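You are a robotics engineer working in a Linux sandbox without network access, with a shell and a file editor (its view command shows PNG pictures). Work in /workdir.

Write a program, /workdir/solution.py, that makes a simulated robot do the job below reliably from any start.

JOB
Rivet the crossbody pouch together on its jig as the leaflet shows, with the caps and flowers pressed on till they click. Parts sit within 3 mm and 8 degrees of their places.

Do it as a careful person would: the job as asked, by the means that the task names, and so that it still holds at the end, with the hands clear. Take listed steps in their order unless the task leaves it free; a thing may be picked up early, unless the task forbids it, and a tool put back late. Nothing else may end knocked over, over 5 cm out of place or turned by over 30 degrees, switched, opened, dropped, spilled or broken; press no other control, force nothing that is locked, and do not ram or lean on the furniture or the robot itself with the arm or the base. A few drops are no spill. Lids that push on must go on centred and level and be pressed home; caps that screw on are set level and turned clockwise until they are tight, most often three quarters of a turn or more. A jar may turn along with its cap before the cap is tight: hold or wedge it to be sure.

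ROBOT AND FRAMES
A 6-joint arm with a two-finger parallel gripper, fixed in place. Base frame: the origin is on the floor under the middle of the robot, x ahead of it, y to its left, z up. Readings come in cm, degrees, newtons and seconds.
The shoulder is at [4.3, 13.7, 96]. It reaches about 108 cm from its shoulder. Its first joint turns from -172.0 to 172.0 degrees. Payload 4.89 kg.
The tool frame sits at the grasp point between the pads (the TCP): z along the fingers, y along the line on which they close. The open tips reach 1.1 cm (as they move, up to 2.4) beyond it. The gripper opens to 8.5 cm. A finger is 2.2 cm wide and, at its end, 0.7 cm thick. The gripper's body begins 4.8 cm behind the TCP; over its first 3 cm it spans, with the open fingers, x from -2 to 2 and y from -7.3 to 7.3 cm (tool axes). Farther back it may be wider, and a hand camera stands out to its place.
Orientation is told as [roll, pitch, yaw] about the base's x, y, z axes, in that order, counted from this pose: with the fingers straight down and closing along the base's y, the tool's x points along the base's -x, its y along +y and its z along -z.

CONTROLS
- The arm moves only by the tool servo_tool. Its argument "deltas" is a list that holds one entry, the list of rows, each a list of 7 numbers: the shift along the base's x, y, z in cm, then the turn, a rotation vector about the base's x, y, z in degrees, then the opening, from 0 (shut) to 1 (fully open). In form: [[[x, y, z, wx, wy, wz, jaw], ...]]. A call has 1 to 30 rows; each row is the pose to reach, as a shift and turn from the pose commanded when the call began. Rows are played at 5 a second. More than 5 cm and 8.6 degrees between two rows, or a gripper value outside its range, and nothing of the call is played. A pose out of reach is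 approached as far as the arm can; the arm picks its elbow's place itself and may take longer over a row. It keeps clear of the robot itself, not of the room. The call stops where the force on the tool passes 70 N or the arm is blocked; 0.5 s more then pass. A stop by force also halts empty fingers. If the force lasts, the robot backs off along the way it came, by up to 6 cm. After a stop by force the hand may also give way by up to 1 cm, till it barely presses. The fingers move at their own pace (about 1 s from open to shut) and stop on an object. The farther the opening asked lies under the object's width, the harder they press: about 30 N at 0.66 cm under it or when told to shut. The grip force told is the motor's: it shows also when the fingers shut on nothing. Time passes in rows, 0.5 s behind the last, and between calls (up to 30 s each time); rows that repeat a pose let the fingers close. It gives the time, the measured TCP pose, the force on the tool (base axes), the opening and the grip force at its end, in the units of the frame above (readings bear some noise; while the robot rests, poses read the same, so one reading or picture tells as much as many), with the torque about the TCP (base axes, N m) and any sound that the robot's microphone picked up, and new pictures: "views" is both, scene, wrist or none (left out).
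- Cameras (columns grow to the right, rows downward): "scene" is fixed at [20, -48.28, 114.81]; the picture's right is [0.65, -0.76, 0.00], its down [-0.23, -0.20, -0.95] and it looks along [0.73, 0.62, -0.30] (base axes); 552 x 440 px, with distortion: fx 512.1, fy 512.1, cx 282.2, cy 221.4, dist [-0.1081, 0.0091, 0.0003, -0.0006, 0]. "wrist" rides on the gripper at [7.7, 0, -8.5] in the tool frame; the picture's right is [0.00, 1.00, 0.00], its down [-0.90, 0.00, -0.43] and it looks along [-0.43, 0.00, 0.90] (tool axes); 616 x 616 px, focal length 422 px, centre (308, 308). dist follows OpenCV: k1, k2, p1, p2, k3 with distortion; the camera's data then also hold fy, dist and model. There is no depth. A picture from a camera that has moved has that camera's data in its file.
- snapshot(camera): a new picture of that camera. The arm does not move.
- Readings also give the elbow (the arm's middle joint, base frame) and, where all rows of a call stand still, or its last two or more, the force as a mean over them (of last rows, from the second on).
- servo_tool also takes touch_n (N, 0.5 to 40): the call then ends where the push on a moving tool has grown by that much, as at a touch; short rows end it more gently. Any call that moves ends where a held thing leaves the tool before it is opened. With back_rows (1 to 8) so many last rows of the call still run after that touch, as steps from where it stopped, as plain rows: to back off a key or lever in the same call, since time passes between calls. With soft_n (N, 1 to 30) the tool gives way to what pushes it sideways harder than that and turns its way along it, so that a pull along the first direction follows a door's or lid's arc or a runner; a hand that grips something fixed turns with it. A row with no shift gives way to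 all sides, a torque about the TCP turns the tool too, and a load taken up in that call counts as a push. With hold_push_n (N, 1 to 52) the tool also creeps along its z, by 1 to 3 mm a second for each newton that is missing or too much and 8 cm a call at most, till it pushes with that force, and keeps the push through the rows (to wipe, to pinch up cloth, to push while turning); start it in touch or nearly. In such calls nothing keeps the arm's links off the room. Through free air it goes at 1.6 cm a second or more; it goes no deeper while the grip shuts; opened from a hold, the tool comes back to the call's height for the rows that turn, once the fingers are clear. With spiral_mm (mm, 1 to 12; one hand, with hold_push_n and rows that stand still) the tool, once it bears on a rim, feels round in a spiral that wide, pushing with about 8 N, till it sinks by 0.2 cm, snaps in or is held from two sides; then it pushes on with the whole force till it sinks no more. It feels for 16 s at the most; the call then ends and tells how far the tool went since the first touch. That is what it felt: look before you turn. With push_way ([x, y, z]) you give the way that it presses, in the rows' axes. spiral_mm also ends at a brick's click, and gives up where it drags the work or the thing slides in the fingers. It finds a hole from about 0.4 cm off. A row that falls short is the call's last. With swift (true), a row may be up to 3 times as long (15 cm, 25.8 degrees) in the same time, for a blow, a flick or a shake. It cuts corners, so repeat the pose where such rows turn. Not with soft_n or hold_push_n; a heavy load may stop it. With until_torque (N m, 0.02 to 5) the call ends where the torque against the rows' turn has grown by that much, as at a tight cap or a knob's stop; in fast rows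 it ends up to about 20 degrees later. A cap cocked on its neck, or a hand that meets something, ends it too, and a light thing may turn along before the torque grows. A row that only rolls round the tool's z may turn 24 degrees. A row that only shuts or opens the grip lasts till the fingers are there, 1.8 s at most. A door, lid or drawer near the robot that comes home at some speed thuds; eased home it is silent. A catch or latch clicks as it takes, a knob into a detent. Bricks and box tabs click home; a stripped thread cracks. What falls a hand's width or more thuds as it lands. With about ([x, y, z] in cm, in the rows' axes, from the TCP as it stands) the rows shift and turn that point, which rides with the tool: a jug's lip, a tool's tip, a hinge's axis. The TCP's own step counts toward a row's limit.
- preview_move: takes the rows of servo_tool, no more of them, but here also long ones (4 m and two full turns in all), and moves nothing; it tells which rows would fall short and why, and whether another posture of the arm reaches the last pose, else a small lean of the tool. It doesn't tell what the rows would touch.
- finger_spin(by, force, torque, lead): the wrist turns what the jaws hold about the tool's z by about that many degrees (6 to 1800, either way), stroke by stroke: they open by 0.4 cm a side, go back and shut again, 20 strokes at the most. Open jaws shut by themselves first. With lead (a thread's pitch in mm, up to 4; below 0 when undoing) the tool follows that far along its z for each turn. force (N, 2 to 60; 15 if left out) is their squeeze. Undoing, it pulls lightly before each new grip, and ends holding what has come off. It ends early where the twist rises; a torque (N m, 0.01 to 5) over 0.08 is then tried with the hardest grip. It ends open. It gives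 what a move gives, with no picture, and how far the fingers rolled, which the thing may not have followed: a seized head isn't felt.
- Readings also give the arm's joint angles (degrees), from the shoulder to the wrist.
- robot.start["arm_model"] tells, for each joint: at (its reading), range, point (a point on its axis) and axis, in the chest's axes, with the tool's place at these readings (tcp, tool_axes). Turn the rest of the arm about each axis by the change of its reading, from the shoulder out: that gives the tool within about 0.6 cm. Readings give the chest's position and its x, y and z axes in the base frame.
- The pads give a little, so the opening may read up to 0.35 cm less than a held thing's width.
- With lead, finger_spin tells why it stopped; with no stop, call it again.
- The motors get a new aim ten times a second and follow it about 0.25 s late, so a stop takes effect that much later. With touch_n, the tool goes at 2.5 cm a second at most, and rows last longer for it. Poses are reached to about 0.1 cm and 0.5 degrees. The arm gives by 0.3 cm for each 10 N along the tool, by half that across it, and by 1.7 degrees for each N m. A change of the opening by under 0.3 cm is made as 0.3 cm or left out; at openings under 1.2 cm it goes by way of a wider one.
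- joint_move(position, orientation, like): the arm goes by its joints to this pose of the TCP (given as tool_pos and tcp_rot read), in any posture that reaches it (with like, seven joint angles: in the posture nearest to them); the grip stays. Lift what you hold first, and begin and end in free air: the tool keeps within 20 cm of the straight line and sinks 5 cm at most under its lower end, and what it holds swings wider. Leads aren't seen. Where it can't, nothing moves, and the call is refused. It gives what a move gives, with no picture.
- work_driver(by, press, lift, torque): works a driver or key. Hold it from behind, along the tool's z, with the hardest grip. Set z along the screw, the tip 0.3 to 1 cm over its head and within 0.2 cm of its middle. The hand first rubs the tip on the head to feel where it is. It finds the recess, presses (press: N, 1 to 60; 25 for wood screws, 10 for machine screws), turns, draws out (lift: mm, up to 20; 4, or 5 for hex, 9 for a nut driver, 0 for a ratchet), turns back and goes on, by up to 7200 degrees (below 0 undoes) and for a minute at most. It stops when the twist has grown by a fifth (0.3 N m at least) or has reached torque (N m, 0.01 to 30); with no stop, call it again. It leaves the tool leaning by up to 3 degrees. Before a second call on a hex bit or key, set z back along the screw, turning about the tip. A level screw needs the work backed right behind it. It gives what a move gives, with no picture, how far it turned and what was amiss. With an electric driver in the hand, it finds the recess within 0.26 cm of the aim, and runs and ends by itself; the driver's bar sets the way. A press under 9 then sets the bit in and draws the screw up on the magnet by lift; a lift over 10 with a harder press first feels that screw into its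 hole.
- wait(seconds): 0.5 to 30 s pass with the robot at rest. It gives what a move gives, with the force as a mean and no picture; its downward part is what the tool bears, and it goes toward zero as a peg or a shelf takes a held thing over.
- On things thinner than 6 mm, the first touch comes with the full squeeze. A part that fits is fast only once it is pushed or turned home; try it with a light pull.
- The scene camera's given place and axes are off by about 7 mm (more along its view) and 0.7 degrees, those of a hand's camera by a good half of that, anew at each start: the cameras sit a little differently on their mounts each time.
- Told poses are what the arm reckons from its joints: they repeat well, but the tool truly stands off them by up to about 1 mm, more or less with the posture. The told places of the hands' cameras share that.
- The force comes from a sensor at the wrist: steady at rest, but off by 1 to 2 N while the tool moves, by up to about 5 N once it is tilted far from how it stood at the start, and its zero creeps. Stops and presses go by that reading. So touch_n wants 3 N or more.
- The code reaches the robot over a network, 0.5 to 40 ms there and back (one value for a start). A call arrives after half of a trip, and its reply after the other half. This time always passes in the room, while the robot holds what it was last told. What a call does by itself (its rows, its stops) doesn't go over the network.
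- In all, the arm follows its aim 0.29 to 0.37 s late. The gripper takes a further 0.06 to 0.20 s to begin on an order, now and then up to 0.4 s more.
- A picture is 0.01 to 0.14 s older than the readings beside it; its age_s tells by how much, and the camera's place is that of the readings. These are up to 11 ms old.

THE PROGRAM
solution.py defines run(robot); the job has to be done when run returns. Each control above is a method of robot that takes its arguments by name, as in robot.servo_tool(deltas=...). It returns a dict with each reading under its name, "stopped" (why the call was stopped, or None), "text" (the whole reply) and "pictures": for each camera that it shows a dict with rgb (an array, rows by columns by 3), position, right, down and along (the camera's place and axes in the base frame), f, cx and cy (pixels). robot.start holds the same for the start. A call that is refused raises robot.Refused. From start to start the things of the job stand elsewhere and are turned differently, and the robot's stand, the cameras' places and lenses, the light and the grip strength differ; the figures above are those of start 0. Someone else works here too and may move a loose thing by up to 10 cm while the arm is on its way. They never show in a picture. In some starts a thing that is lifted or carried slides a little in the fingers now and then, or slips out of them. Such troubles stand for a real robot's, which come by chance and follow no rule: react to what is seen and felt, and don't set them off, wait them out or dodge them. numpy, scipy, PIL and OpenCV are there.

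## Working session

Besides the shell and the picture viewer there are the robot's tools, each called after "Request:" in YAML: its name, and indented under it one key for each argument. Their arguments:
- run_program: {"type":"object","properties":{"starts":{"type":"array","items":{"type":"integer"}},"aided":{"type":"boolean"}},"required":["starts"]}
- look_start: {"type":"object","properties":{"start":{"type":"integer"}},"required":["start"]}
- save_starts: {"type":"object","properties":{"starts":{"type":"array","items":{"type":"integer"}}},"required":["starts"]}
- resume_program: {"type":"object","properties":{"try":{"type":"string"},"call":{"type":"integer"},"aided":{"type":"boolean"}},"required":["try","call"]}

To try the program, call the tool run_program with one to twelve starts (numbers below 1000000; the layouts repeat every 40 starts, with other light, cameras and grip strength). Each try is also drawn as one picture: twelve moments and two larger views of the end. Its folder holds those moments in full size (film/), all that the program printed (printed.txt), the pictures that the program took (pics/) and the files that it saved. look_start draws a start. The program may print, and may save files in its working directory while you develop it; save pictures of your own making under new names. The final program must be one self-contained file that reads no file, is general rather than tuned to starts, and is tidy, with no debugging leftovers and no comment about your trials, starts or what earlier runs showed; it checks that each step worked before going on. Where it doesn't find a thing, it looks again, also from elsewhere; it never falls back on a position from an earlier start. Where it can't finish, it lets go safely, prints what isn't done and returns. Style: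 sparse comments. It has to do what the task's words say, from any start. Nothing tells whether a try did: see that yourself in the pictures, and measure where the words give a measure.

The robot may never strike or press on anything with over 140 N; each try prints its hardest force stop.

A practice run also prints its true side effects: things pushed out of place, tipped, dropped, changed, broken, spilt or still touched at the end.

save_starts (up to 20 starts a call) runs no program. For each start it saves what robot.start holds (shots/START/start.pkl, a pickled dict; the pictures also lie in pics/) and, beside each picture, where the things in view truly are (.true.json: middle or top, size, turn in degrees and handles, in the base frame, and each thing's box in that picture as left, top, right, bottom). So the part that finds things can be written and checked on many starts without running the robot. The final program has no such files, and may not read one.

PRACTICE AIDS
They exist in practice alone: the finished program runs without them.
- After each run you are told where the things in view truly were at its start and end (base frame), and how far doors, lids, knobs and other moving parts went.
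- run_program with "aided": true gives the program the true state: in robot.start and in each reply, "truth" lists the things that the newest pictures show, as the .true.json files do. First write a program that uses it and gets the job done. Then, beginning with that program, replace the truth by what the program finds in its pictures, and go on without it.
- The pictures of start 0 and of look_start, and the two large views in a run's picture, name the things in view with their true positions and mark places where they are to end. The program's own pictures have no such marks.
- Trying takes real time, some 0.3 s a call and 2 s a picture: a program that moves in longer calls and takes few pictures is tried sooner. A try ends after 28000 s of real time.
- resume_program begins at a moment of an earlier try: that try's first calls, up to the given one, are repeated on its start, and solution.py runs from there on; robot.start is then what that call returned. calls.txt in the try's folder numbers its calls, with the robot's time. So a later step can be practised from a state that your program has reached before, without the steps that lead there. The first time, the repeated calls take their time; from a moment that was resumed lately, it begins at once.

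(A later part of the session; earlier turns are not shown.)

Request:
run_program:
  starts: [44,47,48,50,51,53,54,55,56,57,58,59]

```text
start 44: the program ran to its end; ended at 518 s after 240 calls; force stops 0; side effects: none; picture: runs/024_start44/film.png
truly, at the start (base frame, cm): rivet post middle [79.0, -11.1, 76.3], turned -88.0 degrees; rivet post middle [79.2, -15.3, 76.3], turned -88.0 degrees; rivet post middle [79.3, -19.5, 76.3], turned -88.0 degrees; rivet post middle [83.2, -11.0, 76.3], turned -88.0 degrees; rivet post middle [83.4, -15.2, 76.3], turned -88.0 degrees; rivet post middle [83.5, -19.4, 76.3], turned -88.0 degrees; back panel middle [87.1, 41.0, 76.2], turned -87.0 degrees; tall pocket middle [87.5, 27.0, 76.2], turned -87.0 degrees; short pocket middle [91.5, -29.9, 76.2], turned -88.0 degrees; strap tab middle [80.7, -26.5, 76.0], turned -88.0 degrees; strap tab middle [80.9, -33.5, 76.0], turned -88.0 degrees; rivet cap middle [87.4, -10.8, 76.0], turned -88.0 degrees; rivet cap middle [87.6, -15.0, 76.0], turned -88.0 degrees; rivet cap middle [87.7, -19.2, 76.0], turned -88.0 degrees; rivet cap middle [91.6, -10.6, 76.0], turned -88.0 degrees; rivet cap middle [91.8, -14.8, 76.0], turned -88.0 degrees
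truly, at the end (base frame, cm): back panel middle [94.1, 6.4, 77.1], turned -90.0 degrees; tall pocket middle [92.2, 6.5, 77.3], turned -90.0 degrees; short pocket middle [90.2, 6.5, 77.6], turned -90.0 degrees; strap tab middle [98.8, 12.9, 77.5], turned 91.0 degrees; strap tab middle [98.8, -0.1, 77.5], turned -91.0 degrees; rivet cap middle [98.8, 2.1, 77.7], turned -25.0 degrees; rivet cap middle [94.8, 2.1, 77.7], turned -87.0 degrees; rivet cap middle [85.3, 10.9, 77.7], turned -87.0 degrees; rivet cap middle [98.8, 10.9, 77.7], turned -150.0 degrees; rivet cap middle [94.8, 10.9, 77.7], turned -86.0 degrees; rivet cap middle [85.3, 2.1, 77.7], turned -87.0 degrees; felt flower middle [88.3, 8.1, 77.8], turned -89.0 degrees; felt flower middle [90.1, 4.6, 77.8], turned -89.0 degrees; rivet jig middle [94.0, 6.5, 76.1], turned -90.0 degrees; crossbody pouch leaflet middle [118.5, 6.5, 88.3], turned -90.0 degrees; panel tray middle [87.5, 34.0, 75.6], turned -87.0 degrees
TROUBLE tall pocket the part left the fingers v32 [ 9.52 10.73  5.26] 0.0
Done: the pouch is riveted together.

start 47: the program ran to its end; ended at 489 s after 228 calls; force stops 0; side effects: none; picture: runs/024_start47/film.png
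truly, at the start (base frame, cm): rivet post middle [68.8, -11.0, 76.3], turned -89.0 degrees; rivet post middle [68.9, -15.2, 76.3], turned -89.0 degrees; rivet post middle [68.9, -19.4, 76.3], turned -89.0 degrees; rivet post middle [73.0, -11.0, 76.3], turned -89.0 degrees; rivet post middle [73.1, -15.2, 76.3], turned -89.0 degrees; rivet post middle [73.1, -19.4, 76.3], turned -89.0 degrees; back panel middle [76.6, 41.3, 76.2], turned -91.0 degrees; tall pocket middle [76.0, 27.3, 76.2], turned -91.0 degrees; short pocket middle [80.7, -30.2, 76.2], turned -89.0 degrees; strap tab middle [70.0, -26.4, 76.0], turned -89.0 degrees; strap tab middle [70.1, -33.4, 76.0], turned -89.0 degrees; rivet cap middle [77.2, -10.9, 76.0], turned -89.0 degrees; rivet cap middle [77.3, -15.1, 76.0], turned -89.0 degrees; rivet cap middle [77.3, -19.3, 76.0], turned -89.0 degrees; rivet cap middle [81.4, -10.9, 76.0], turned -89.0 degrees; rivet cap middle [81.5, -15.1, 76.0], turned -89.0 degrees
truly, at the end (base frame, cm): back panel middle [84.1, 6.6, 77.1], turned -90.0 degrees; tall pocket middle [82.2, 6.5, 77.3], turned -90.0 degrees; short pocket middle [80.2, 6.5, 77.6], turned -90.0 degrees; strap tab middle [88.8, 13.1, 77.5], turned 90.0 degrees; strap tab middle [88.9, -0.1, 77.5], turned -91.0 degrees; rivet cap middle [88.8, 2.1, 77.7], turned -112.0 degrees; rivet cap middle [84.9, 2.1, 77.7], turned -68.0 degrees; rivet cap middle [75.4, 10.9, 77.7], turned -90.0 degrees; rivet cap middle [88.8, 10.9, 77.7], turned -113.0 degrees; rivet cap middle [84.9, 10.9, 77.7], turned -89.0 degrees; rivet cap middle [75.4, 2.1, 77.7], turned -89.0 degrees; felt flower middle [78.3, 8.1, 77.8], turned -91.0 degrees; felt flower middle [80.1, 4.6, 77.8], turned -90.0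 degrees; rivet jig middle [84.0, 6.5, 76.1], turned -90.0 degrees; crossbody pouch leaflet middle [108.5, 6.5, 88.3], turned -90.0 degrees; panel tray middle [76.5, 34.3, 75.6], turned -91.0 degrees
TROUBLE cap 4 the rivet cap is not where it was v51 [  1.87 -21.6    4.88] 2.31
Done: the pouch is riveted together.

start 48: the program ran to its end; ended at 450 s after 213 calls; force stops 0; side effects: none; picture: runs/024_start48/film.png
truly, at the start (base frame, cm): rivet post middle [70.2, -0.7, 76.3], turned -90.0 degrees; rivet post middle [70.2, -4.9, 76.3], turned -90.0 degrees; rivet post middle [70.2, -9.1, 76.3], turned -90.0 degrees; rivet post middle [74.4, -0.7, 76.3], turned -90.0 degrees; rivet post middle [74.4, -4.9, 76.3], turned -90.0 degrees; rivet post middle [74.4, -9.1, 76.3], turned -90.0 degrees; back panel middle [76.6, 54.7, 76.2], turned -90.0 degrees; tall pocket middle [76.2, 40.7, 76.2], turned -90.0 degrees; short pocket middle [81.9, -20.0, 76.2], turned -90.0 degrees; strap tab middle [71.2, -16.1, 76.0], turned -90.0 degrees; strap tab middle [71.2, -23.1, 76.0], turned -90.0 degrees; rivet cap middle [78.6, -0.7, 76.0], turned -90.0 degrees; rivet cap middle [78.6, -4.9, 76.0], turned -90.0 degrees; rivet cap middle [78.6, -9.1, 76.0], turned -90.0 degrees; rivet cap middle [82.8, -0.7, 76.0], turned -90.0 degrees; rivet cap middle [82.8, -4.9, 76.0], turned -90.0 degrees
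truly, at the end (base frame, cm): back panel middle [84.1, 16.4, 77.1], turned -90.0 degrees; tall pocket middle [82.2, 16.4, 77.3], turned -90.0 degrees; short pocket middle [80.2, 16.4, 77.6], turned -90.0 degrees; strap tab middle [88.8, 23.0, 77.5], turned 90.0 degrees; strap tab middle [88.8, 10.0, 77.5], turned -92.0 degrees; rivet cap middle [88.8, 12.0, 77.7], turned -154.0 degrees; rivet cap middle [84.8, 12.1, 77.7], turned -89.0 degrees; rivet cap middle [75.4, 20.8, 77.7], turned -89.0 degrees; rivet cap middle [88.8, 20.9, 77.7], turned -154.0 degrees; rivet cap middle [84.9, 20.8, 77.7], turned -90.0 degrees; rivet cap middle [75.3, 12.1, 77.7], turned -89.0 degrees; felt flower middle [78.3, 18.0, 77.8], turned -90.0 degrees; felt flower middle [80.1, 14.5, 77.8], turned -90.0 degrees; rivet jig middle [84.0, 16.5, 76.1], turned -90.0 degrees; crossbody pouch leaflet middle [108.5, 16.5, 88.3], turned -90.0 degrees; rivet tray middle [78.0, -12.5, 75.6], turned -90.0 degrees
Done: the pouch is riveted together.

start 50: the program ran to its end; ended at 647 s after 291 calls; force stops 0; side effects: none; picture: runs/024_start50/film.png
truly, at the start (base frame, cm): rivet post middle [79.9, -9.0, 76.3], turned -92.0 degrees; rivet post middle [79.7, -13.2, 76.3], turned -92.0 degrees; rivet post middle [79.6, -17.4, 76.3], turned -92.0 degrees; rivet post middle [84.1, -9.1, 76.3], turned -92.0 degrees; rivet post middle [83.9, -13.3, 76.3], turned -92.0 degrees; rivet post middle [83.8, -17.5, 76.3], turned -92.0 degrees; back panel middle [87.9, 44.7, 76.2], turned -91.0 degrees; tall pocket middle [87.2, 30.7, 76.2], turned -91.0 degrees; short pocket middle [90.9, -28.7, 76.2], turned -92.0 degrees; strap tab middle [80.4, -24.4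, 76.0], turned -92.0 degrees; strap tab middle [80.2, -31.4, 76.0], turned -92.0 degrees; rivet cap middle [88.3, -9.3, 76.0], turned -92.0 degrees; rivet cap middle [88.1, -13.5, 76.0], turned -92.0 degrees; rivet cap middle [88.0, -17.7, 76.0], turned -92.0 degrees; rivet cap middle [92.5, -9.4, 76.0], turned -92.0 degrees; rivet cap middle [92.3, -13.6, 76.0], turned -92.0 degrees
truly, at the end (base frame, cm): back panel middle [94.1, 6.4, 77.1], turned -90.0 degrees; tall pocket middle [92.2, 6.4, 77.3], turned -90.0 degrees; short pocket middle [90.2, 6.4, 77.6], turned -90.0 degrees; strap tab middle [98.7, 13.0, 77.5], turned 90.0 degrees; strap tab middle [98.8, -0.1, 77.5], turned -91.0 degrees; rivet cap middle [98.8, 2.0, 77.7], turned -158.0 degrees; rivet cap middle [85.3, 10.8, 77.7], turned -94.0 degrees; rivet cap middle [85.3, 2.0, 77.7], turned -92.0 degrees; felt flower middle [96.2, -10.5, 76.1], turned -92.0 degrees; felt flower middle [82.6, -9.2, 76.1], turned -126.0 degrees; rivet tray middle [87.3, -21.2, 75.6], turned -92.0 degrees; rivet jig middle [94.0, 6.5, 76.1], turned -90.0 degrees; pressing board middle [113.5, -29.5, 75.6], turned -90.0 degrees; crossbody pouch leaflet middle [118.5, 6.5, 88.3], turned -90.0 degrees; dotted cotton piece middle [116.1, -31.5, 76.3], its own corners [[107.9, -22.2, 76.2], [107.7, -39.6, 76.6], [123.2, -40.3, 76.3], [123.5, -23.0, 76.2]], 100% lying open
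TROUBLE yellow flower the part left the fingers v57 [ 10.32 -22.8    3.52] 1.4
TROUBLE yellow flower the part left the fingers v66 [ 4.34 -1.86  4.4 ] 0.0
RESCUE yellow flower 2.0 0.0 0 18.0 0 to [ -3.86 -17.49   1.98]
RESCUE yellow flower 2.0 0.0 0 18.0 0 to [ -3.86 -17.49   1.98]
RESCUE yellow flower 2.0 0.0 0 18.0 0 to [ -3.86 -17.49   1.98]
RESCUE yellow flower 2.0 0.0 0 18.0 0 to [ -3.86 -17.49   1.98]
TROUBLE yellow flower the fingers missed the yellow flower v82 [ -3.9  -17.43   2.42] 3.82
RESCUE yellow flower 2.0 0.0 0 18.0 0 to [ -3.86 -17.49   1.98]
TROUBLE yellow flower the fingers missed the yellow flower v86 [ -3.87 -17.35   2.44] 3.78
RESCUE yellow flower 2.0 0.0 0 18.0 0 to [ -3.86 -17.49   1.98]
TROUBLE yellow flower the fingers missed the yellow flower v90 [ -3.43 -17.44   2.59] 3.78
RESCUE yellow flower 2.0 0.0 0 18.0 0 to [ -3.86 -17.49   1.98]
TROUBLE yellow flower the fingers missed the yellow flower v94 [ -3.21 -17.1    2.34] 3.82
RESCUE yellow flower 2.0 0.0 0 18.0 0 to [ -3.86 -17.49   1.98]
TROUBLE yellow flower the fingers missed the yellow flower v98 [ -2.96 -17.15   2.59] 3.78
Not done: yellow flower, pink flower (the yellow flower would not go into its place).

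start 51: the program ran to its end; ended at 649 s after 295 calls; force stops 0; side effects: none; picture: runs/024_start51/film.png
truly, at the start (base frame, cm): rivet post middle [75.2, 5.3, 76.3], turned -92.0 degrees; rivet post middle [75.1, 1.1, 76.3], turned -92.0 degrees; rivet post middle [79.4, 5.2, 76.3], turned -92.0 degrees; rivet post middle [79.3, 1.0, 76.3], turned -92.0 degrees; back panel middle [82.4, 59.6, 76.2], turned -90.0 degrees; tall pocket middle [82.0, 45.6, 76.2], turned -90.0 degrees; short pocket middle [86.3, -14.3, 76.2], turned -92.0 degrees; strap tab middle [75.8, -10.1, 76.0], turned -92.0 degrees; strap tab middle [75.5, -17.1, 76.0], turned -92.0 degrees; rivet cap middle [83.6, 5.1, 76.0], turned -92.0 degrees; rivet cap middle [87.8, 4.9, 76.0], turned -92.0 degrees; felt flower middle [91.5, 4.0, 76.1], turned -92.0 degrees; felt flower middle [91.3, -2.0, 76.1], turned -92.0 degrees
truly, at the end (base frame, cm): back panel middle [89.1, 21.4, 77.1], turned -90.0 degrees; tall pocket middle [87.2, 21.5, 77.3], turned -90.0 degrees; short pocket middle [85.2, 21.5, 77.6], turned -90.0 degrees; strap tab middle [93.8, 27.9, 77.5], turned 91.0 degrees; strap tab middle [93.8, 14.9, 77.5], turned -91.0 degrees; rivet cap middle [93.8, 25.9, 77.7], turned -113.0 degrees; rivet cap middle [89.8, 17.1, 77.7], turned -93.0 degrees; rivet cap middle [80.4, 25.9, 77.7], turned -113.0 degrees; rivet cap middle [93.8, 17.1, 77.7], turned 157.0 degrees; rivet cap middle [89.9, 25.9, 77.7], turned -91.0 degrees; rivet cap middle [80.4, 17.1, 77.7], turned -93.0 degrees; felt flower middle [83.3, 23.1, 77.8], turned -91.0 degrees; felt flower middle [85.1, 19.6, 77.8], turned -90.0 degrees; rivet jig middle [89.0, 21.5, 76.1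], turned -90.0 degrees; crossbody pouch leaflet middle [113.5, 21.5, 88.3], turned -90.0 degrees; rivet tray middle [82.6, -6.7, 75.6], turned -92.0 degrees
truly, parts that move: sewing pedal turns from 0 (shut) to 11 (open) degrees: -0 at the start, -0 to -0 on the way, -0 at the end
TROUBLE post 3 the part left the fingers v15 [-0.13 -7.78  5.3 ] 0.0
RESCUE rivet cap 1.18 0.0 -30 18.0 0 to [ -3.05 -19.08   1.87]
RESCUE rivet cap 1.18 0.15 180 -52 97 to [ -6.28 -19.78   1.67]
RESCUE rivet cap 1.18 0.0 180 -52 89.95525378930674 to [ -6.02 -20.59   1.77]
RESCUE rivet cap 1.18 0.0 0 18.0 0 to [ -4.3  -20.64   1.87]
RESCUE rivet cap 1.18 0.0 0 18.0 0 to [ -4.3  -20.64   1.87]
Done: the pouch is riveted together.

start 53: the program ran to its end; ended at 50 s after 18 calls; force stops 0; side effects: none; picture: runs/024_start53/film.png
truly, at the start (base frame, cm): rivet post middle [69.4, -13.4, 76.3], turned -89.0 degrees; rivet post middle [73.6, -13.3, 76.3], turned -89.0 degrees; back panel middle [76.6, 49.5, 76.2], turned -92.0 degrees; tall pocket middle [75.6, 35.6, 76.2], turned -92.0 degrees; short pocket middle [81.4, -24.0, 76.2], turned -89.0 degrees; strap tab middle [70.6, -20.4, 76.0], turned -89.0 degrees; strap tab middle [70.8, -27.4, 76.0], turned -89.0 degrees; rivet cap middle [77.7, -9.0, 76.0], turned -89.0 degrees; rivet cap middle [77.8, -13.2, 76.0], turned -89.0 degrees; rivet cap middle [81.9, -8.9, 76.0], turned -89.0 degrees; rivet cap middle [82.0, -13.1, 76.0], turned -89.0 degrees; felt flower middle [85.5, -5.4, 76.1], turned -89.0 degrees; felt flower middle [85.6, -11.4, 76.1], turned -89.0 degrees
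truly, at the end (base frame, cm): rivet post middle [69.2, -5.0, 76.3], turned -89.0 degrees; rivet post middle [69.3, -9.2, 76.3], turned -89.0 degrees; rivet post middle [69.4, -13.4, 76.3], turned -89.0 degrees; rivet post middle [75.1, 0.0, 75.4], turned 148.0 degrees; rivet post middle [73.5, -9.1, 76.3], turned -89.0 degrees; rivet post middle [73.6, -13.3, 76.3], turned -89.0 degrees; back panel middle [76.6, 49.5, 76.2], turned -92.0 degrees; tall pocket middle [75.6, 35.6, 76.2], turned -92.0 degrees; short pocket middle [81.4, -24.0, 76.2], turned -89.0 degrees; strap tab middle [70.6, -20.4, 76.0], turned -89.0 degrees; strap tab middle [70.8, -27.4, 76.0], turned -89.0 degrees; rivet cap middle [77.6, -4.8, 76.0], turned -89.0 degrees; rivet cap middle [77.7, -9.0, 76.0], turned -89.0 degrees; rivet cap middle [77.8, -13.2, 76.0], turned -89.0 degrees; rivet cap middle [81.8, -4.7, 76.0], turned -89.0 degrees; rivet cap middle [81.9, -8.9, 76.0], turned -89.0 degrees
truly, parts that move: sewing pedal turns from 0 (shut) to 11 (open) degrees: -0 at the start, -0 to -0 on the way, -0 at the end
TROUBLE post 1 the part left the fingers v9 [ 4.14 -4.17  5.31] 0.0
Not done: post 1, post 2, post 3, post 4, post 5, post 6, back panel, tall pocket, short pocket, left tab, right tab, cap 1, cap 2, cap 3, cap 4, cap 5, cap 6, yellow flower, pink flower (a rivet post lies where the fingers cannot take it).

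start 54: the program ran to its end; ended at 867 s after 386 calls; force stops 0; side effects: none; picture: runs/024_start54/film.png
truly, at the start (base frame, cm): rivet post middle [70.3, 0.4, 76.3], turned -92.0 degrees; rivet post middle [70.2, -3.8, 76.3], turned -92.0 degrees; rivet post middle [70.1, -8.0, 76.3], turned -92.0 degrees; rivet post middle [74.5, 0.3, 76.3], turned -92.0 degrees; rivet post middle [74.4, -3.9, 76.3], turned -92.0 degrees; rivet post middle [74.3, -8.1, 76.3], turned -92.0 degrees; back panel middle [76.7, 50.3, 76.2], turned -90.0 degrees; tall pocket middle [76.2, 36.3, 76.2], turned -90.0 degrees; short pocket middle [81.5, -19.2, 76.2], turned -92.0 degrees; strap tab middle [71.0, -15.0, 76.0], turned -92.0 degrees; strap tab middle [70.8, -22.0, 76.0], turned -92.0 degrees; rivet cap middle [78.7, 0.2, 76.0], turned -92.0 degrees; rivet cap middle [78.6, -4.0, 76.0], turned -92.0 degrees; rivet cap middle [78.5, -8.2, 76.0], turned -92.0 degrees; rivet cap middle [82.9, 0.1, 76.0], turned -92.0 degrees; rivet cap middle [82.8, -4.1, 76.0], turned -92.0 degrees
truly, at the end (base frame, cm): back panel middle [84.0, 16.5, 77.1], turned -90.0 degrees; tall pocket middle [82.2, 16.5, 77.3], turned -90.0 degrees; short pocket middle [80.2, 16.5, 77.6], turned -90.0 degrees; strap tab middle [88.7, 23.0, 77.5], turned 89.0 degrees; strap tab middle [88.8, 10.0, 77.5], turned -90.0 degrees; rivet cap middle [88.8, 12.1, 77.7], turned -156.0 degrees; rivet cap middle [84.8, 12.1, 77.7], turned -88.0 degrees; rivet cap middle [75.3, 20.9, 77.7], turned -91.0 degrees; rivet cap middle [88.8, 20.9, 77.7], turned -24.0 degrees; rivet cap middle [84.8, 20.9, 77.7], turned -97.0 degrees; rivet cap middle [75.3, 12.1, 77.7],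 turned -92.0 degrees; felt flower middle [78.3, 18.1, 77.8], turned -90.0 degrees; felt flower middle [80.1, 14.6, 77.8], turned -91.0 degrees; rivet jig middle [84.0, 16.5, 76.1], turned -90.0 degrees; crossbody pouch leaflet middle [108.5, 16.5, 88.3], turned -90.0 degrees; panel tray middle [76.6, 41.6, 75.6], turned -89.0 degrees
TROUBLE post 5 the part left the fingers v21 [ -1.33 -24.63   3.79] 0.0
TROUBLE tall pocket the tall pocket has slid in the fingers v42 [11.92 -0.03  5.07] 1.59
RESCUE rivet cap 1.18 0.15 180 -52 97 to [ -6.29 -17.27   1.67]
RESCUE rivet cap 1.18 0.0 0 18.0 0 to [ -3.   -18.92   1.85]
RESCUE rivet cap 1.18 0.0 0 18.0 0 to [ -3.   -18.92   1.85]
RESCUE rivet cap 1.18 0.0 180 -52 88.93707622453127 to [ -6.07 -20.48   1.78]
RESCUE rivet cap 1.18 0.0 0 18.0 0 to [ -4.36 -20.52   1.87]
RESCUE rivet cap 1.18 0.0 0 18.0 0 to [ -4.36 -20.52   1.87]
TROUBLE cap 5 the rivet cap is not where it was v92 [  2.98 -24.7    4.88] 2.29
TROUBLE pink flower the fingers missed the pink flower v104 [ 10.9  -17.32   2.21] 3.81
BAD v111 pink flower [-0.03  0.01 -0.02] 0.8987646178947228 -9.109782224530676 [0.98]
BAD v112 pink flower [-0.03  0.03 -0.01] 0.4245932507757701 -9.05721459579766 [0.96]
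TROUBLE pink flower the part left the fingers v117 [2.7  1.62 5.41] 0.0
RESCUE pink flower 2.0 0.0 -60 18.0 0 to [-3.17 19.08  1.98]
BAD v128 pink flower [-0.02  0.01  0.01] 0.8806777416017025 -10.073758607721459 [1.]
BAD v129 pink flower [ 0.01  0.01 -0.  ] 0.6681686473518319 -10.008032231536788 [0.97]
Done: the pouch is riveted together.

start 55: the program ran to its end; ended at 469 s after 221 calls; force stops 0; side effects: none; picture: runs/024_start55/film.png
truly, at the start (base frame, cm): rivet post middle [77.9, 0.1, 76.3], turned -88.0 degrees; rivet post middle [78.0, -4.1, 76.3], turned -88.0 degrees; rivet post middle [78.1, -8.3, 76.3], turned -88.0 degrees; rivet post middle [82.1, 0.2, 76.3], turned -88.0 degrees; rivet post middle [82.2, -4.0, 76.3], turned -88.0 degrees; rivet post middle [82.3, -8.2, 76.3], turned -88.0 degrees; back panel middle [87.7, 53.4, 76.2], turned -92.0 degrees; tall pocket middle [86.8, 39.4, 76.2], turned -92.0 degrees; short pocket middle [90.1, -18.9, 76.2], turned -88.0 degrees; strap tab middle [79.4, -15.3, 76.0], turned -88.0 degrees; strap tab middle [79.6, -22.3, 76.0], turned -88.0 degrees; rivet cap middle [86.3, 0.3, 76.0], turned -88.0 degrees; rivet cap middle [86.4, -3.9, 76.0], turned -88.0 degrees; rivet cap middle [86.5, -8.1, 76.0], turned -88.0 degrees; rivet cap middle [90.5, 0.4, 76.0], turned -88.0 degrees; rivet cap middle [90.6, -3.8, 76.0], turned -88.0 degrees
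truly, at the end (base frame, cm): back panel middle [94.1, 16.4, 77.1], turned -90.0 degrees; tall pocket middle [92.2, 16.4, 77.3], turned -90.0 degrees; short pocket middle [90.2, 16.4, 77.6], turned -90.0 degrees; strap tab middle [98.8, 22.9, 77.5], turned 90.0 degrees; strap tab middle [98.8, 10.0, 77.5], turned -91.0 degrees; rivet cap middle [98.8, 12.1, 77.7], turned -23.0 degrees; rivet cap middle [94.8, 12.1, 77.7], turned -87.0 degrees; rivet cap middle [85.4, 20.9, 77.7], turned -86.0 degrees; rivet cap middle [98.8, 20.9, 77.7], turned 156.0 degrees; rivet cap middle [94.9, 20.9, 77.7], turned -87.0 degrees; rivet cap middle [85.3, 12.1, 77.7], turned -87.0 degrees; felt flower middle [88.3, 18.0, 77.8], turned -90.0 degrees; felt flower middle [90.1, 14.5, 77.8], turned -91.0 degrees; rivet jig middle [94.0, 16.5, 76.1], turned -90.0 degrees; crossbody pouch leaflet middle [118.5, 16.5, 88.3], turned -90.0 degrees; rivet tray middle [86.0, -11.5, 75.6], turned -88.0 degrees
Done: the pouch is riveted together.

start 56: the program ran to its end; ended at 530 s after 236 calls; force stops 1, the hardest at 70 N; side effects: none; picture: runs/024_start56/film.png
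truly, at the start (base frame, cm): rivet post middle [74.9, -0.8, 76.3], turned -91.0 degrees; rivet post middle [74.8, -5.0, 76.3], turned -91.0 degrees; rivet post middle [74.7, -9.2, 76.3], turned -91.0 degrees; rivet post middle [79.1, -0.9, 76.3], turned -91.0 degrees; rivet post middle [79.0, -5.1, 76.3], turned -91.0 degrees; rivet post middle [78.9, -9.3, 76.3], turned -91.0 degrees; back panel middle [82.2, 50.9, 76.2], turned -91.0 degrees; tall pocket middle [81.6, 37.0, 76.2], turned -91.0 degrees; short pocket middle [86.3, -20.3, 76.2], turned -91.0 degrees; strap tab middle [75.7, -16.3, 76.0], turned -91.0 degrees; strap tab middle [75.5, -23.3, 76.0], turned -91.0 degrees; rivet cap middle [83.3, -1.0, 76.0], turned -91.0 degrees; rivet cap middle [83.2, -5.2, 76.0], turned -91.0 degrees; rivet cap middle [83.1, -9.4, 76.0], turned -91.0 degrees; rivet cap middle [87.5, -1.1, 76.0], turned -91.0 degrees; rivet cap middle [87.4, -5.3, 76.0], turned -91.0 degrees
truly, at the end (base frame, cm): back panel middle [89.0, 16.5, 77.1], turned -90.0 degrees; tall pocket middle [87.1, 16.5, 77.3], turned -90.0 degrees; short pocket middle [85.1, 16.5, 77.6], turned -90.0 degrees; strap tab middle [93.7, 23.0, 77.5], turned 90.0 degrees; strap tab middle [93.8, 9.9, 77.5], turned -90.0 degrees; rivet cap middle [93.8, 12.1, 77.7], turned -22.0 degrees; rivet cap middle [89.8, 12.1, 77.7], turned -91.0 degrees; rivet cap middle [80.3, 20.9, 77.7], turned -91.0 degrees; rivet cap middle [93.8, 20.9, 77.7], turned 159.0 degrees; rivet cap middle [89.8, 20.9, 77.7], turned -92.0 degrees; rivet cap middle [80.3, 12.1, 77.7], turned -91.0 degrees; felt flower middle [91.2, -1.3, 76.1], turned -91.0 degrees; felt flower middle [91.9, -3.3, 76.9], turned 132.0 degrees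; rivet tray middle [82.6, -12.2, 75.6], turned -90.0 degrees; rivet jig middle [89.0, 16.5, 76.1], turned -90.0 degrees; pressing board middle [108.5, -19.5, 75.6], turned -90.0 degrees
TROUBLE cap 2 the rivet cap is not where it was v47 [  2.8  -17.53   4.85] 2.31
RESCUE rivet cap 1.18 0.0 -60 18.0 0 to [-3.94 18.19  1.87]
TROUBLE yellow flower the part left the fingers v67 [ 10.42 -24.38   2.41] 0.0
Not done: yellow flower, pink flower (no yellow flower could be found).

start 57: the program ran to its end; ended at 471 s after 227 calls; force stops 0; side effects: none; picture: runs/024_start57/film.png
truly, at the start (base frame, cm): rivet post middle [70.2, 4.3, 76.3], turned -90.0 degrees; rivet post middle [70.2, 0.1, 76.3], turned -90.0 degrees; rivet post middle [70.2, -4.1, 76.3], turned -90.0 degrees; rivet post middle [74.4, 4.3, 76.3], turned -90.0 degrees; rivet post middle [74.4, 0.1, 76.3], turned -90.0 degrees; rivet post middle [74.4, -4.1, 76.3], turned -90.0 degrees; back panel middle [78.0, 56.5, 76.2], turned -89.0 degrees; tall pocket middle [77.7, 42.4, 76.2], turned -89.0 degrees; short pocket middle [81.9, -15.0, 76.2], turned -90.0 degrees; strap tab middle [71.2, -11.1, 76.0], turned -90.0 degrees; strap tab middle [71.2, -18.1, 76.0], turned -90.0 degrees; rivet cap middle [78.6, 4.3, 76.0], turned -90.0 degrees; rivet cap middle [78.6, 0.1, 76.0], turned -90.0 degrees; rivet cap middle [78.6, -4.1, 76.0], turned -90.0 degrees; rivet cap middle [82.8, 4.3, 76.0], turned -90.0 degrees; rivet cap middle [82.8, 0.1, 76.0], turned -90.0 degrees
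truly, at the end (base frame, cm): back panel middle [84.1, 21.4, 77.1], turned -90.0 degrees; tall pocket middle [82.2, 21.5, 77.3], turned -90.0 degrees; short pocket middle [80.2, 21.5, 77.6], turned -90.0 degrees; strap tab middle [88.8, 28.1, 77.5], turned 90.0 degrees; strap tab middle [88.8, 14.9, 77.5], turned -91.0 degrees; rivet cap middle [88.8, 17.0, 77.7], turned -115.0 degrees; rivet cap middle [84.8, 17.1, 77.7], turned -90.0 degrees; rivet cap middle [75.4, 25.9, 77.7], turned -89.0 degrees; rivet cap middle [88.8, 25.9, 77.7], turned -115.0 degrees; rivet cap middle [84.9, 25.9, 77.7], turned -90.0 degrees; rivet cap middle [75.3, 17.1, 77.7], turned -90.0 degrees; felt flower middle [78.3, 23.1, 77.8], turned -90.0 degrees; felt flower middle [80.1, 19.6, 77.8], turned -89.0 degrees; rivet jig middle [84.0, 21.5, 76.1], turned -90.0 degrees; crossbody pouch leaflet middle [108.5, 21.5, 88.3], turned -90.0 degrees; panel tray middle [78.0, 49.5, 75.6], turned -89.0 degrees
TROUBLE post 2 the rivet post is not where it was v12 [ -1.12 -21.37   5.12] 2.0
Done: the pouch is riveted together.

start 58: the program ran to its end; ended at 449 s after 220 calls; force stops 0; side effects: none; picture: runs/024_start58/film.png
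truly, at the start (base frame, cm): rivet post middle [78.0, -0.4, 76.3], turned -90.0 degrees; rivet post middle [82.2, -0.4, 76.3], turned -90.0 degrees; back panel middle [86.7, 53.8, 76.2], turned -92.0 degrees; tall pocket middle [85.9, 39.9, 76.2], turned -92.0 degrees; short pocket middle [89.6, -19.8, 76.2], turned -90.0 degrees; strap tab middle [79.0, -15.8, 76.0], turned -90.0 degrees; strap tab middle [78.9, -22.8, 76.0], turned -90.0 degrees; rivet cap middle [86.4, -0.5, 76.0], turned -90.0 degrees; rivet cap middle [90.6, -0.5, 76.0], turned -90.0 degrees; rivet cap middle [90.6, -4.7, 76.0], turned -90.0 degrees; felt flower middle [94.3, -1.3, 76.1], turned -90.0 degrees; felt flower middle [94.3, -7.3, 76.1], turned -90.0 degrees
truly, at the end (base frame, cm): back panel middle [94.1, 16.4, 77.1], turned -90.0 degrees; tall pocket middle [92.2, 16.4, 77.3], turned -90.0 degrees; short pocket middle [90.2, 16.5, 77.6], turned -90.0 degrees; strap tab middle [98.8, 23.0, 77.5], turned 90.0 degrees; strap tab middle [98.8, 9.8, 77.5], turned -92.0 degrees; rivet cap middle [98.8, 12.0, 77.7], turned -154.0 degrees; rivet cap middle [94.8, 12.0, 77.7], turned -91.0 degrees; rivet cap middle [85.3, 20.9, 77.7], turned -91.0 degrees; rivet cap middle [98.8, 20.9, 77.7], turned -117.0 degrees; rivet cap middle [94.8, 20.9, 77.7], turned -90.0 degrees; rivet cap middle [85.3, 12.1, 77.7], turned -91.0 degrees; felt flower middle [88.3, 18.1, 77.8], turned -89.0 degrees; felt flower middle [90.1, 14.6, 77.8], turned -90.0 degrees; rivet jig middle [94.0, 16.5, 76.1], turned -90.0 degrees; crossbody pouch leaflet middle [118.5, 16.5, 88.3], turned -90.0 degrees; rivet tray middle [85.7, -12.3, 75.6], turned -90.0 degrees
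truly, parts that move: sewing pedal turns from 0 (shut) to 11 (open) degrees: -0 at the start, -0 to -0 on the way, -0 at the end
Done: the pouch is riveted together.

start 59: the program ran to its end; ended at 466 s after 224 calls; force stops 0; side effects: none; picture: runs/024_start59/film.png
truly, at the start (base frame, cm): rivet post middle [68.5, 3.5, 76.3], turned -86.0 degrees; rivet post middle [68.8, -0.7, 76.3], turned -86.0 degrees; rivet post middle [69.1, -4.8, 76.3], turned -86.0 degrees; rivet post middle [72.7, 3.8, 76.3], turned -86.0 degrees; rivet post middle [73.0, -0.4, 76.3], turned -86.0 degrees; rivet post middle [73.3, -4.5, 76.3], turned -86.0 degrees; back panel middle [76.8, 59.1, 76.2], turned -93.0 degrees; tall pocket middle [75.8, 45.1, 76.2], turned -93.0 degrees; short pocket middle [81.6, -14.9, 76.2], turned -86.0 degrees; strap tab middle [70.7, -11.8, 76.0], turned -86.0 degrees; strap tab middle [71.2, -18.8, 76.0], turned -86.0 degrees; rivet cap middle [76.9, 4.1, 76.0], turned -86.0 degrees; rivet cap middle [77.2, 0.0, 76.0], turned -86.0 degrees; rivet cap middle [77.5, -4.2, 76.0], turned -86.0 degrees; rivet cap middle [81.1, 4.4, 76.0], turned -86.0 degrees; rivet cap middle [81.4, 0.3, 76.0], turned -86.0 degrees
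truly, at the end (base frame, cm): back panel middle [84.1, 21.5, 77.1], turned -90.0 degrees; tall pocket middle [82.2, 21.5, 77.3], turned -90.0 degrees; short pocket middle [80.2, 21.5, 77.6], turned -90.0 degrees; strap tab middle [88.8, 28.1, 77.5], turned 92.0 degrees; strap tab middle [88.9, 15.0, 77.5], turned -90.0 degrees; rivet cap middle [88.8, 17.1, 77.7], turned -113.0 degrees; rivet cap middle [84.9, 17.1, 77.7], turned -81.0 degrees; rivet cap middle [75.4, 25.9, 77.7], turned -82.0 degrees; rivet cap middle [88.8, 25.9, 77.7], turned -79.0 degrees; rivet cap middle [84.9, 25.9, 77.7], turned -81.0 degrees; rivet cap middle [75.4, 17.1, 77.7], turned -81.0 degrees; felt flower middle [78.3, 23.1, 77.8], turned -91.0 degrees; felt flower middle [80.1, 19.6, 77.8], turned -90.0 degrees; rivet jig middle [84.0, 21.5, 76.1], turned -90.0 degrees; crossbody pouch leaflet middle [108.5, 21.5, 88.3], turned -90.0 degrees; rivet tray middle [77.2, -7.7, 75.6], turned -86.0 degrees
truly, parts that move: sewing pedal turns from 0 (shut) to 11 (open) degrees: -0 at the start, -0 to -0 on the way, -0 at the end
Done: the pouch is riveted together.
```

```bash
cd /workdir; cut -c1-250 runs/024_start56/log.txt | sed -n '/== step 17/,$p' | head -24; grep -n "70\|force" runs/024_start56/log.txt | grep "  !" ; grep -B3 -A12 "^TROUBLE cap 2" runs/024_start56/log.txt | cut -c1-250
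```

```text
== step 17 call 208 t 451.3
plan yellow flower 0.9 18.0 0 0 0.13
close v67 yellow flower [90.99 -7.91 75.55] d [ 0.05 -0.06  0.  ] [ 0.   -0.   -0.91] [0.97] [183]
plan yellow flower 0.9 18.0 0 -1 0.05
grip yellow flower 1.87 44.8 [-0.    0.02  0.17] [-0.04  1.34  1.07] 70.0
   ! 458.9 ['stops so far: 1, the hardest at 70 N', 'stopped in row 2: the force on the tool passed its limit at 70 N (the readings are from after the stop); the c'] [ 0.   1.3 -1.2]
TROUBLE yellow flower the part left the fingers v67 [ 10.42 -24.38   2.41] 0.0
   ! 460.3 ['stops so far: 1, the hardest at 70 N'] [ 0.2  1.5 -0.9]
   ! 463.2 ['stops so far: 1, the hardest at 70 N'] [-0.65  1.07 -0.27]
note v68 [('pfl', 10.7, -17.8)] odd [('rivet post', 10.8, -20.0), ('rivet post', 13.8, -19.1)]
   ! 465.2 ['stops so far: 1, the hardest at 70 N'] [ 0.45  1.48 -0.51]
   ! 468.1 ['stops so far: 1, the hardest at 70 N'] [ 0.11  1.67 -0.39]
   ! 472.4 ['stops so far: 1, the hardest at 70 N'] [-0.33  0.17 -0.25]
EXAMINED v71 rivet post [ 10.81 -20.02  -0.38] []
   ! 475.4 ['stops so far: 1, the hardest at 70 N'] [-0.2  1.4 -0.2]
   ! 478.3 ['stops so far: 1, the hardest at 70 N'] [ 0.2  1.2 -0.1]
   ! 482.6 ['stops so far: 1, the hardest at 70 N'] [-0.3  0.3 -0.3]
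EXAMINED v74 rivet post [ 13.82 -19.07  -0.88] []
   ! 485.5 ['stops so far: 1, the hardest at 70 N'] [ 0.19  1.52 -0.53]
   ! 488.4 ['stops so far: 1, the hardest at 70 N'] [-0.06  1.47 -0.31]
   ! 492.8 ['stops so far: 1, the hardest at 70 N'] [-0.22  0.28 -0.45]
EXAMINED v77 pink flower [ 10.74 -17.79  -0.18] [('pink flower', array([ 10.8 , -17.8 ,  -0.91]), 0, -1, 1.59)]
== step 17 call 223 t 492.8
   ! 496.0 ['stops so far: 1, the hardest at 70 N'] [-0.44  1.05 -0.42]
193:   ! 458.9 ['stops so far: 1, the hardest at 70 N', 'stopped in row 2: the force on the tool passed its limit at 70 N (the readings are from after the stop); the c'] [ 0.   1.3 -1.2]
195:   ! 460.3 ['stops so far: 1, the hardest at 70 N'] [ 0.2  1.5 -0.9]
196:   ! 463.2 ['stops so far: 1, the hardest at 70 N'] [-0.65  1.07 -0.27]
198:   ! 465.2 ['stops so far: 1, the hardest at 70 N'] [ 0.45  1.48 -0.51]
199:   ! 468.1 ['stops so far: 1, the hardest at 70 N'] [ 0.11  1.67 -0.39]
200:   ! 472.4 ['stops so far: 1, the hardest at 70 N'] [-0.33  0.17 -0.25]
202:   ! 475.4 ['stops so far: 1, the hardest at 70 N'] [-0.2  1.4 -0.2]
203:   ! 478.3 ['stops so far: 1, the hardest at 70 N'] [ 0.2  1.2 -0.1]
204:   ! 482.6 ['stops so far: 1, the hardest at 70 N'] [-0.3  0.3 -0.3]
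206:   ! 485.5 ['stops so far: 1, the hardest at 70 N'] [ 0.19  1.52 -0.53]
207:   ! 488.4 ['stops so far: 1, the hardest at 70 N'] [-0.06  1.47 -0.31]
208:   ! 492.8 ['stops so far: 1, the hardest at 70 N'] [-0.22  0.28 -0.45]
211:   ! 496.0 ['stops so far: 1, the hardest at 70 N'] [-0.44  1.05 -0.42]
213:   ! 499.1 ['stops so far: 1, the hardest at 70 N'] [ 0.44  1.52 -0.51]
215:   ! 501.6 ['stops so far: 1, the hardest at 70 N'] [-0.49  0.89 -0.45]
217:   ! 504.0 ['stops so far: 1, the hardest at 70 N'] [ 0.71  1.13 -0.35]
219:   ! 506.7 ['stops so far: 1, the hardest at 70 N'] [-0.24  0.88 -0.39]
221:   ! 508.8 ['stops so far: 1, the hardest at 70 N'] [ 0.61  0.79 -0.42]
223:   ! 513.6 ['stops so far: 1, the hardest at 70 N'] [ 0.2  1.3 -0.5]
225:   ! 516.2 ['stops so far: 1, the hardest at 70 N'] [-0.1   0.61 -0.3 ]
227:   ! 518.8 ['stops so far: 1, the hardest at 70 N'] [ 0.55  1.24 -0.43]
229:   ! 520.9 ['stops so far: 1, the hardest at 70 N'] [-0.48  0.83 -0.62]
231:   ! 525.7 ['stops so far: 1, the hardest at 70 N'] [ 0.28  0.81 -0.41]
233:   ! 528.0 ['stops so far: 1, the hardest at 70 N'] [-0.19  1.39 -0.53]
236:   ! 529.8 ['stops so far: 1, the hardest at 70 N'] [ 0.2  1.2 -0.5]
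== step 12 call 132 t 289.2
plan rivet cap 0.9 18.0 0 60 0.03
close v47 rivet cap [83.18 -0.93 75.55] d [0. 0. 0.] [0. 0. 0.] [0.] [77]
TROUBLE cap 2 the rivet cap is not where it was v47 [  2.8  -17.53   4.85] 2.31
note v48 [('rca', -0.0, -17.4)] odd [('back panel', 1.8, -7.7)]
EXAMINED v51 rivet post [ -0.04 -17.37  -0.43] [('rivet cap', array([ -0.06, -17.37,  -0.9 ]), 5, -2, 1.84)]
after v52 strap tab [93.77 20.96 76.86] d [ 0.03  0.02 -0.01] [0.57 0.55 0.38] [0.62 0.89 0.3 ] [151 106  27]
after v52 strap tab [93.82 12.   76.87] d [ 0.03 -0.14  0.  ] [-0.53  0.41 -0.78] [0.59 0.82 0.  ] [150 106  26]
== step 12 call 139 t 310.5
RESCUE rivet cap 1.18 0.0 -60 18.0 0 to [-3.94 18.19  1.87]
grip rivet cap 1.12 45.2 [ 0.01 -0.   -0.02] [-0.41  0.18  0.28] 85.6
note v53 [('rca', -3.8, 18.2)] odd [('back panel', 3.4, 1.7), ('back panel', 3.4, 1.7), ('back panel', 3.4, 1.7)]
EXAMINED v56 rivet post [-3.78 18.22 -0.43] [('rivet cap', array([-3.79, 18.2 , -0.89]), 0, 0, 1.8)]
== step 12 call 151 t 339.5
plan rivet cap 0.9 18.0 0 0 0.12
close v57 rivet cap [76.34 34.63 75.54] d [-0.02 -0.02 -0.  ] [ 0. -0.  0.] [0.87] [78]
```

```bash
cd /workdir && cut -c1-250 runs/024_start50/log.txt | sed -n '/== step 17/,$p' | head -44
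```

```text
== step 17 call 191 t 401.7
plan yellow flower 0.9 18.0 0 -3 0.13
close v57 yellow flower [ 95.87 -16.34  75.45] d [-0.02  0.02  0.  ] [0.   0.   1.27] [0.98] [184]
plan yellow flower 0.9 18.0 0 -2 0.13
grip yellow flower 1.91 29.7 [-0.01 -0.02  0.2 ] [-0.24  0.12  1.54] 53.6
TROUBLE yellow flower the part left the fingers v57 [ 10.32 -22.8    3.52] 1.4
note v58 [('pfl', 10.9, -16.8), ('yfl', 10.7, -22.7)] odd []
EXAMINED v61 yellow flower [ 10.72 -22.72  -0.18] [('yellow flower', array([ 10.62, -22.71,  -0.92]), 0, -15, 1.85)]
EXAMINED v64 pink flower [ 10.88 -16.8   -0.18] [('pink flower', array([ 10.85, -16.8 ,  -0.92]), 0, -2, 1.89)]
== step 17 call 203 t 433.7
plan yellow flower 0.9 20.0 0 -15 0.07
close v65 yellow flower [ 95.86 -16.26  75.42] d [0.02 0.01 0.  ] [0.   0.   0.23] [0.99] [183]
plan yellow flower 0.9 20.0 0 -15 0.07
grip yellow flower 1.99 29.9 [-0.01 -0.01  0.02] [-0.12  0.23  0.23] 55.8
hand v66 yellow flower [90.13  4.55 78.22] d [ 0.16 -0.05  0.02] [-0.   -2.24  0.11] [0.45] [121]
mark v66 pocket's face [85.35  6.43 76.8 ] d [ 0.08 -0.03  0.01] [0.   0.   0.03] [0.95] [366]
   ! 446.6 ['stopped in row 2: the held thing left the tool; the commanded pose is now the measured one'] [ 0.2 -0.4 -0.4]
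TROUBLE yellow flower the part left the fingers v66 [ 4.34 -1.86  4.4 ] 0.0
note v67 [('yfl', 5.5, -2.9)] odd [('back panel', 3.3, 0.1), ('back panel', 3.3, 0.1), ('back panel', 2.9, 0.4)]
EXAMINED v70 yellow flower [ 5.45 -2.93  1.39] [('yellow flower', array([ 5.31, -2.9 ,  0.88]), 8, 17, 1.61)]
== step 17 call 214 t 460.3
RESCUE yellow flower 2.0 0.0 0 18.0 0 to [ -3.86 -17.49   1.98]
grip yellow flower 2.03 29.8 [ 0.01  0.01 -0.02] [ 0.52 -0.29  0.18] 70.7
note v71 [('yfl', -3.5, -17.5)] odd [('back panel', 3.3, -1.2), ('back panel', 3.3, -1.3), ('back panel', 3.3, -1.2)]
EXAMINED v74 yellow flower [ -3.54 -17.52  -0.18] [('yellow flower', array([ -3.67, -17.52,  -0.77]), 7, -1, 1.53)]
== step 17 call 226 t 488.4
RESCUE yellow flower 2.0 0.0 0 18.0 0 to [ -3.86 -17.49   1.98]
grip yellow flower 2.03 30.6 [ 0.03 -0.01 -0.01] [-0.04  0.04  0.23] 89.9
note v75 [('yfl', -3.6, -17.5)] odd [('back panel', 3.3, -1.3), ('back panel', 3.3, -1.3), ('back panel', 3.3, -1.3)]
EXAMINED v78 yellow flower [ -3.59 -17.52  -0.18] [('yellow flower', array([ -3.73, -17.5 ,  -0.7 ]), 7, -2, 1.53)]
== step 17 call 238 t 515.1
RESCUE yellow flower 2.0 0.0 0 18.0 0 to [ -3.86 -17.49   1.98]
grip yellow flower 1.99 30.2 [ 0.04  0.   -0.07] [0.54 0.14 0.27] 89.9
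   ! 528.1 ['stopped in row 5: the force on the tool changed by as much as was asked; the commanded pose now lies on the ro'] [ 0.2 -0.1  0.6]
note v79 [('yfl', -3.5, -17.5)] odd [('back panel', 3.3, -1.2), ('back panel', 3.3, -1.2)]
EXAMINED v82 yellow flower [ -3.52 -17.5   -0.18] [('yellow flower', array([ -3.7 , -17.52,  -0.71]), 7, -1, 1.53)]
== step 17 call 250 t 542.2
RESCUE yellow flower 2.0 0.0 0 18.0 0 to [ -3.86 -17.49   1.98]
grip yellow flower 1.36 29.5 [0.   0.08 0.26] [-0.9   0.8   3.54] 89.7
TROUBLE yellow flower the fingers missed the yellow flower v82 [ -3.9  -17.43   2.42] 3.82
note v83 [('yfl', -3.5, -17.3)] odd [('back panel', 3.3, -1.1), ('back panel', 3.3, -1.1), ('back panel', 3.3, -1.1)]
EXAMINED v86 yellow flower [ -3.46 -17.33  -0.18] [('yellow flower', array([ -3.65, -17.35,  -0.7 ]), 7, 1, 1.54)]
== step 17 call 259 t 565.3
RESCUE yellow flower 2.0 0.0 0 18.0 0 to [ -3.86 -17.49   1.98]
```

```bash
cd /workdir && ls -d runs/021*; cut -c1-200 runs/021*/log.txt | head -30; grep -h "^grip.*flower" runs/02[2-4]*/log.txt | awk '{print $4,$5,$6,$7,$8,$9}' | sed 's/\] .*//' | tr '\n' ';'; grep -h "^calib" runs/02[2-4]*/log.txt | sed 's/\] .*//' | awk '{print $(NF-1)}' | tr '\n' ' '
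```

```text
runs/021_start2
NO shut -3.1 [86.61 -5.49] [(1.96, 32.0), (1.96, 31.9), (1.96, 31.8), (1.96, 31.9)]
NO 2.0 -3.0 [86.59 -5.52] [(2.27, 9.4), (2.27, 9.8), (2.27, 9.2), (2.27, 9.9)]
   ! 444.8 ['stopped in row 3: the held thing left the tool; the commanded pose is now the measured one'] [-0.57  0.81  0.44]
   ! 446.2 ['stopped in row 3: the held thing left the tool; the commanded pose is now the measured one'] [-0.7   0.74  0.51]
   ! 447.9 ['stopped in row 3: the held thing left the tool; the commanded pose is now the measured one'] [-1.3  1.2  0.1]
NO slow -2.4 [86.62 -5.51] [(3.08, 0.0), (2.76, 1.6), ('LEFT', 2.73, 2.1), ('LEFT', 2.55, 10.3), ('LEFT', 2.34, 0.0), (2.34, 1.4)]
NO 2.55 -2.6 [86.64 -5.46] [(2.59, 3.0), (2.59, 3.1), (2.59, 3.4), (2.59, 3.7)]
NO shut -2.6 [86.65 -5.46] [(1.96, 31.8), (1.96, 31.6), (1.96, 32.4), (1.96, 31.9)]
NO 2.0 -3.2 [86.59 -5.43] [(2.27, 10.0), (2.27, 9.6), (2.27, 10.0), (2.27, 9.9)]
NO slow -3.2 [86.68 -5.49] [(3.08, 0.2), (2.76, 2.1), (2.45, 6.5), (2.45, 6.8), (2.42, 6.1), (2.42, 6.4)]
NO 2.55 -3.3 [86.67 -5.51] [(2.69, 2.9), (2.69, 2.8), (2.69, 3.1), (2.69, 3.0)]
NO shut -3.3 [86.67 -5.51] [(1.96, 31.7), (1.96, 31.5), (1.96, 31.9), (1.96, 32.0)]
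NO 2.0 -3.0 [86.66 -5.53] [(2.31, 8.8), (2.31, 8.6), (2.31, 9.2), (2.31, 8.6)]
   ! 536.3 ['stopped in row 3: the held thing left the tool; the commanded pose is now the measured one'] [-0.67  0.98  0.44]
   ! 537.4 ['stopped in row 3: the held thing left the tool; the commanded pose is now the measured one'] [-0.48  1.27  0.45]
   ! 538.7 ['stopped in row 3: the held thing left the tool; the commanded pose is now the measured one'] [-0.9  1.2 -0.4]
NO slow -3.3 [86.65 -5.51] [(3.04, 0.1), (2.73, 1.7), ('LEFT', 2.45, 7.1), ('LEFT', 2.52, 10.0), ('LEFT', 2.34, 0.1), (2.34, 0.1)]
   ! 547.3 ['stopped in row 3: the held thing left the tool; the commanded pose is now the measured one'] [-1.29  0.91  0.44]
NO 2.55 -3.6 [86.7  -5.55] [('LEFT', 2.8, 6.8), (2.62, 2.5), (2.62, 3.2), (2.62, 3.3)]
1.96 31.2 [-0.01 0.05 0.02;1.96 31.5 [-0.05 -0.01 0.05;2.01 25.7 [-0. -0.01 0.04;2.01 25.6 [-0.02 0.04 0.01;1.98 25.7 [-0. -0.01 0.03;1.98 25.5 [ 0.03 -0. 0.01];2.05 26.2 [ 0. -0.02 -0.04];2.01 29.5 [ 0.04 -0.03 -0.01];2.01 30.0 [-0.01 0.02 0.03;1.97 37.7 [ 0. 0.05 -0.;1.97 37.8 [-0.04 0.01 0.04;1.98 32.8 [-0. 0. 0.02;1.98 33.2 [-0.02 0.03 0.01;2.05 24.7 [ 0.01 -0.01 0.06];2.05 24.8 [-0.04 0.01 0.01;1.96 33.5 [ 0.04 0. -0.01];1.96 33.0 [-0.04 0. -0.01;2.0 26.9 [ 0.01 -0.03 0.08];2.0 26.6 [-0.04 0.04 0.01;1.95 34.2 [ 0.01 -0. -0.02];1.95 33.9 [0. 0.01 0.02;1.91 29.7 [-0.01 -0.02 0.2 ];1.99 29.9 [-0.01 -0.01 0.02;2.03 29.8 [ 0.01 0.01 -0.02];2.03 30.6 [ 0.03 -0.01 -0.01];1.99 30.2 [ 0.04 0. -0.07];1.36 29.5 [0. 0.08 0.26;0.0 20.4 [-0. -0.03 0.26;1.4 29.6 [-0.03 0.03 0.3 ];1.48 29.5 [0.07 0.1 0.19;1.29 29.4 [0.06 0.03 0.45;1.96 37.7 [0.03 0.01 0.06;1.96 37.3 [-0.04 0.02 0.03;1.92 41.2 [0.02 0.03 0.04;1.37 40.7 [-0.01 0.04 0.22;1.96 40.6 [-0.01 -0.03 0.05;1.96 41.0 [-0.06 0.04 0.17;1.92 40.9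 [-0.06 0.05 -0.01;1.92 41.1 [ 0.05 -0.01 0.05];1.92 40.5 [ 0.01 -0.01 0.02];2.05 24.4 [0.01 0. 0.04;2.05 24.8 [-0. -0.01 0.05;1.87 44.8 [-0. 0.02 0.17;1.96 31.7 [ 0.02 0.03 -0.02];1.96 32.3 [-0.03 -0.01 0.04;1.92 40.0 [-0. 0.03 0.04;1.92 39.7 [-0.05 0.01 0.02;2.0 28.6 [0.01 0.03 0.02;2.0 28.6 [-0.01 -0.01 0.02;76.42 76.38 76.35 76.46 76.4 76.39 76.43 76.41 76.37 76.42 76.33 76.46 76.47 76.52 76.27 76.43 76.38 76.33 76.42 
```

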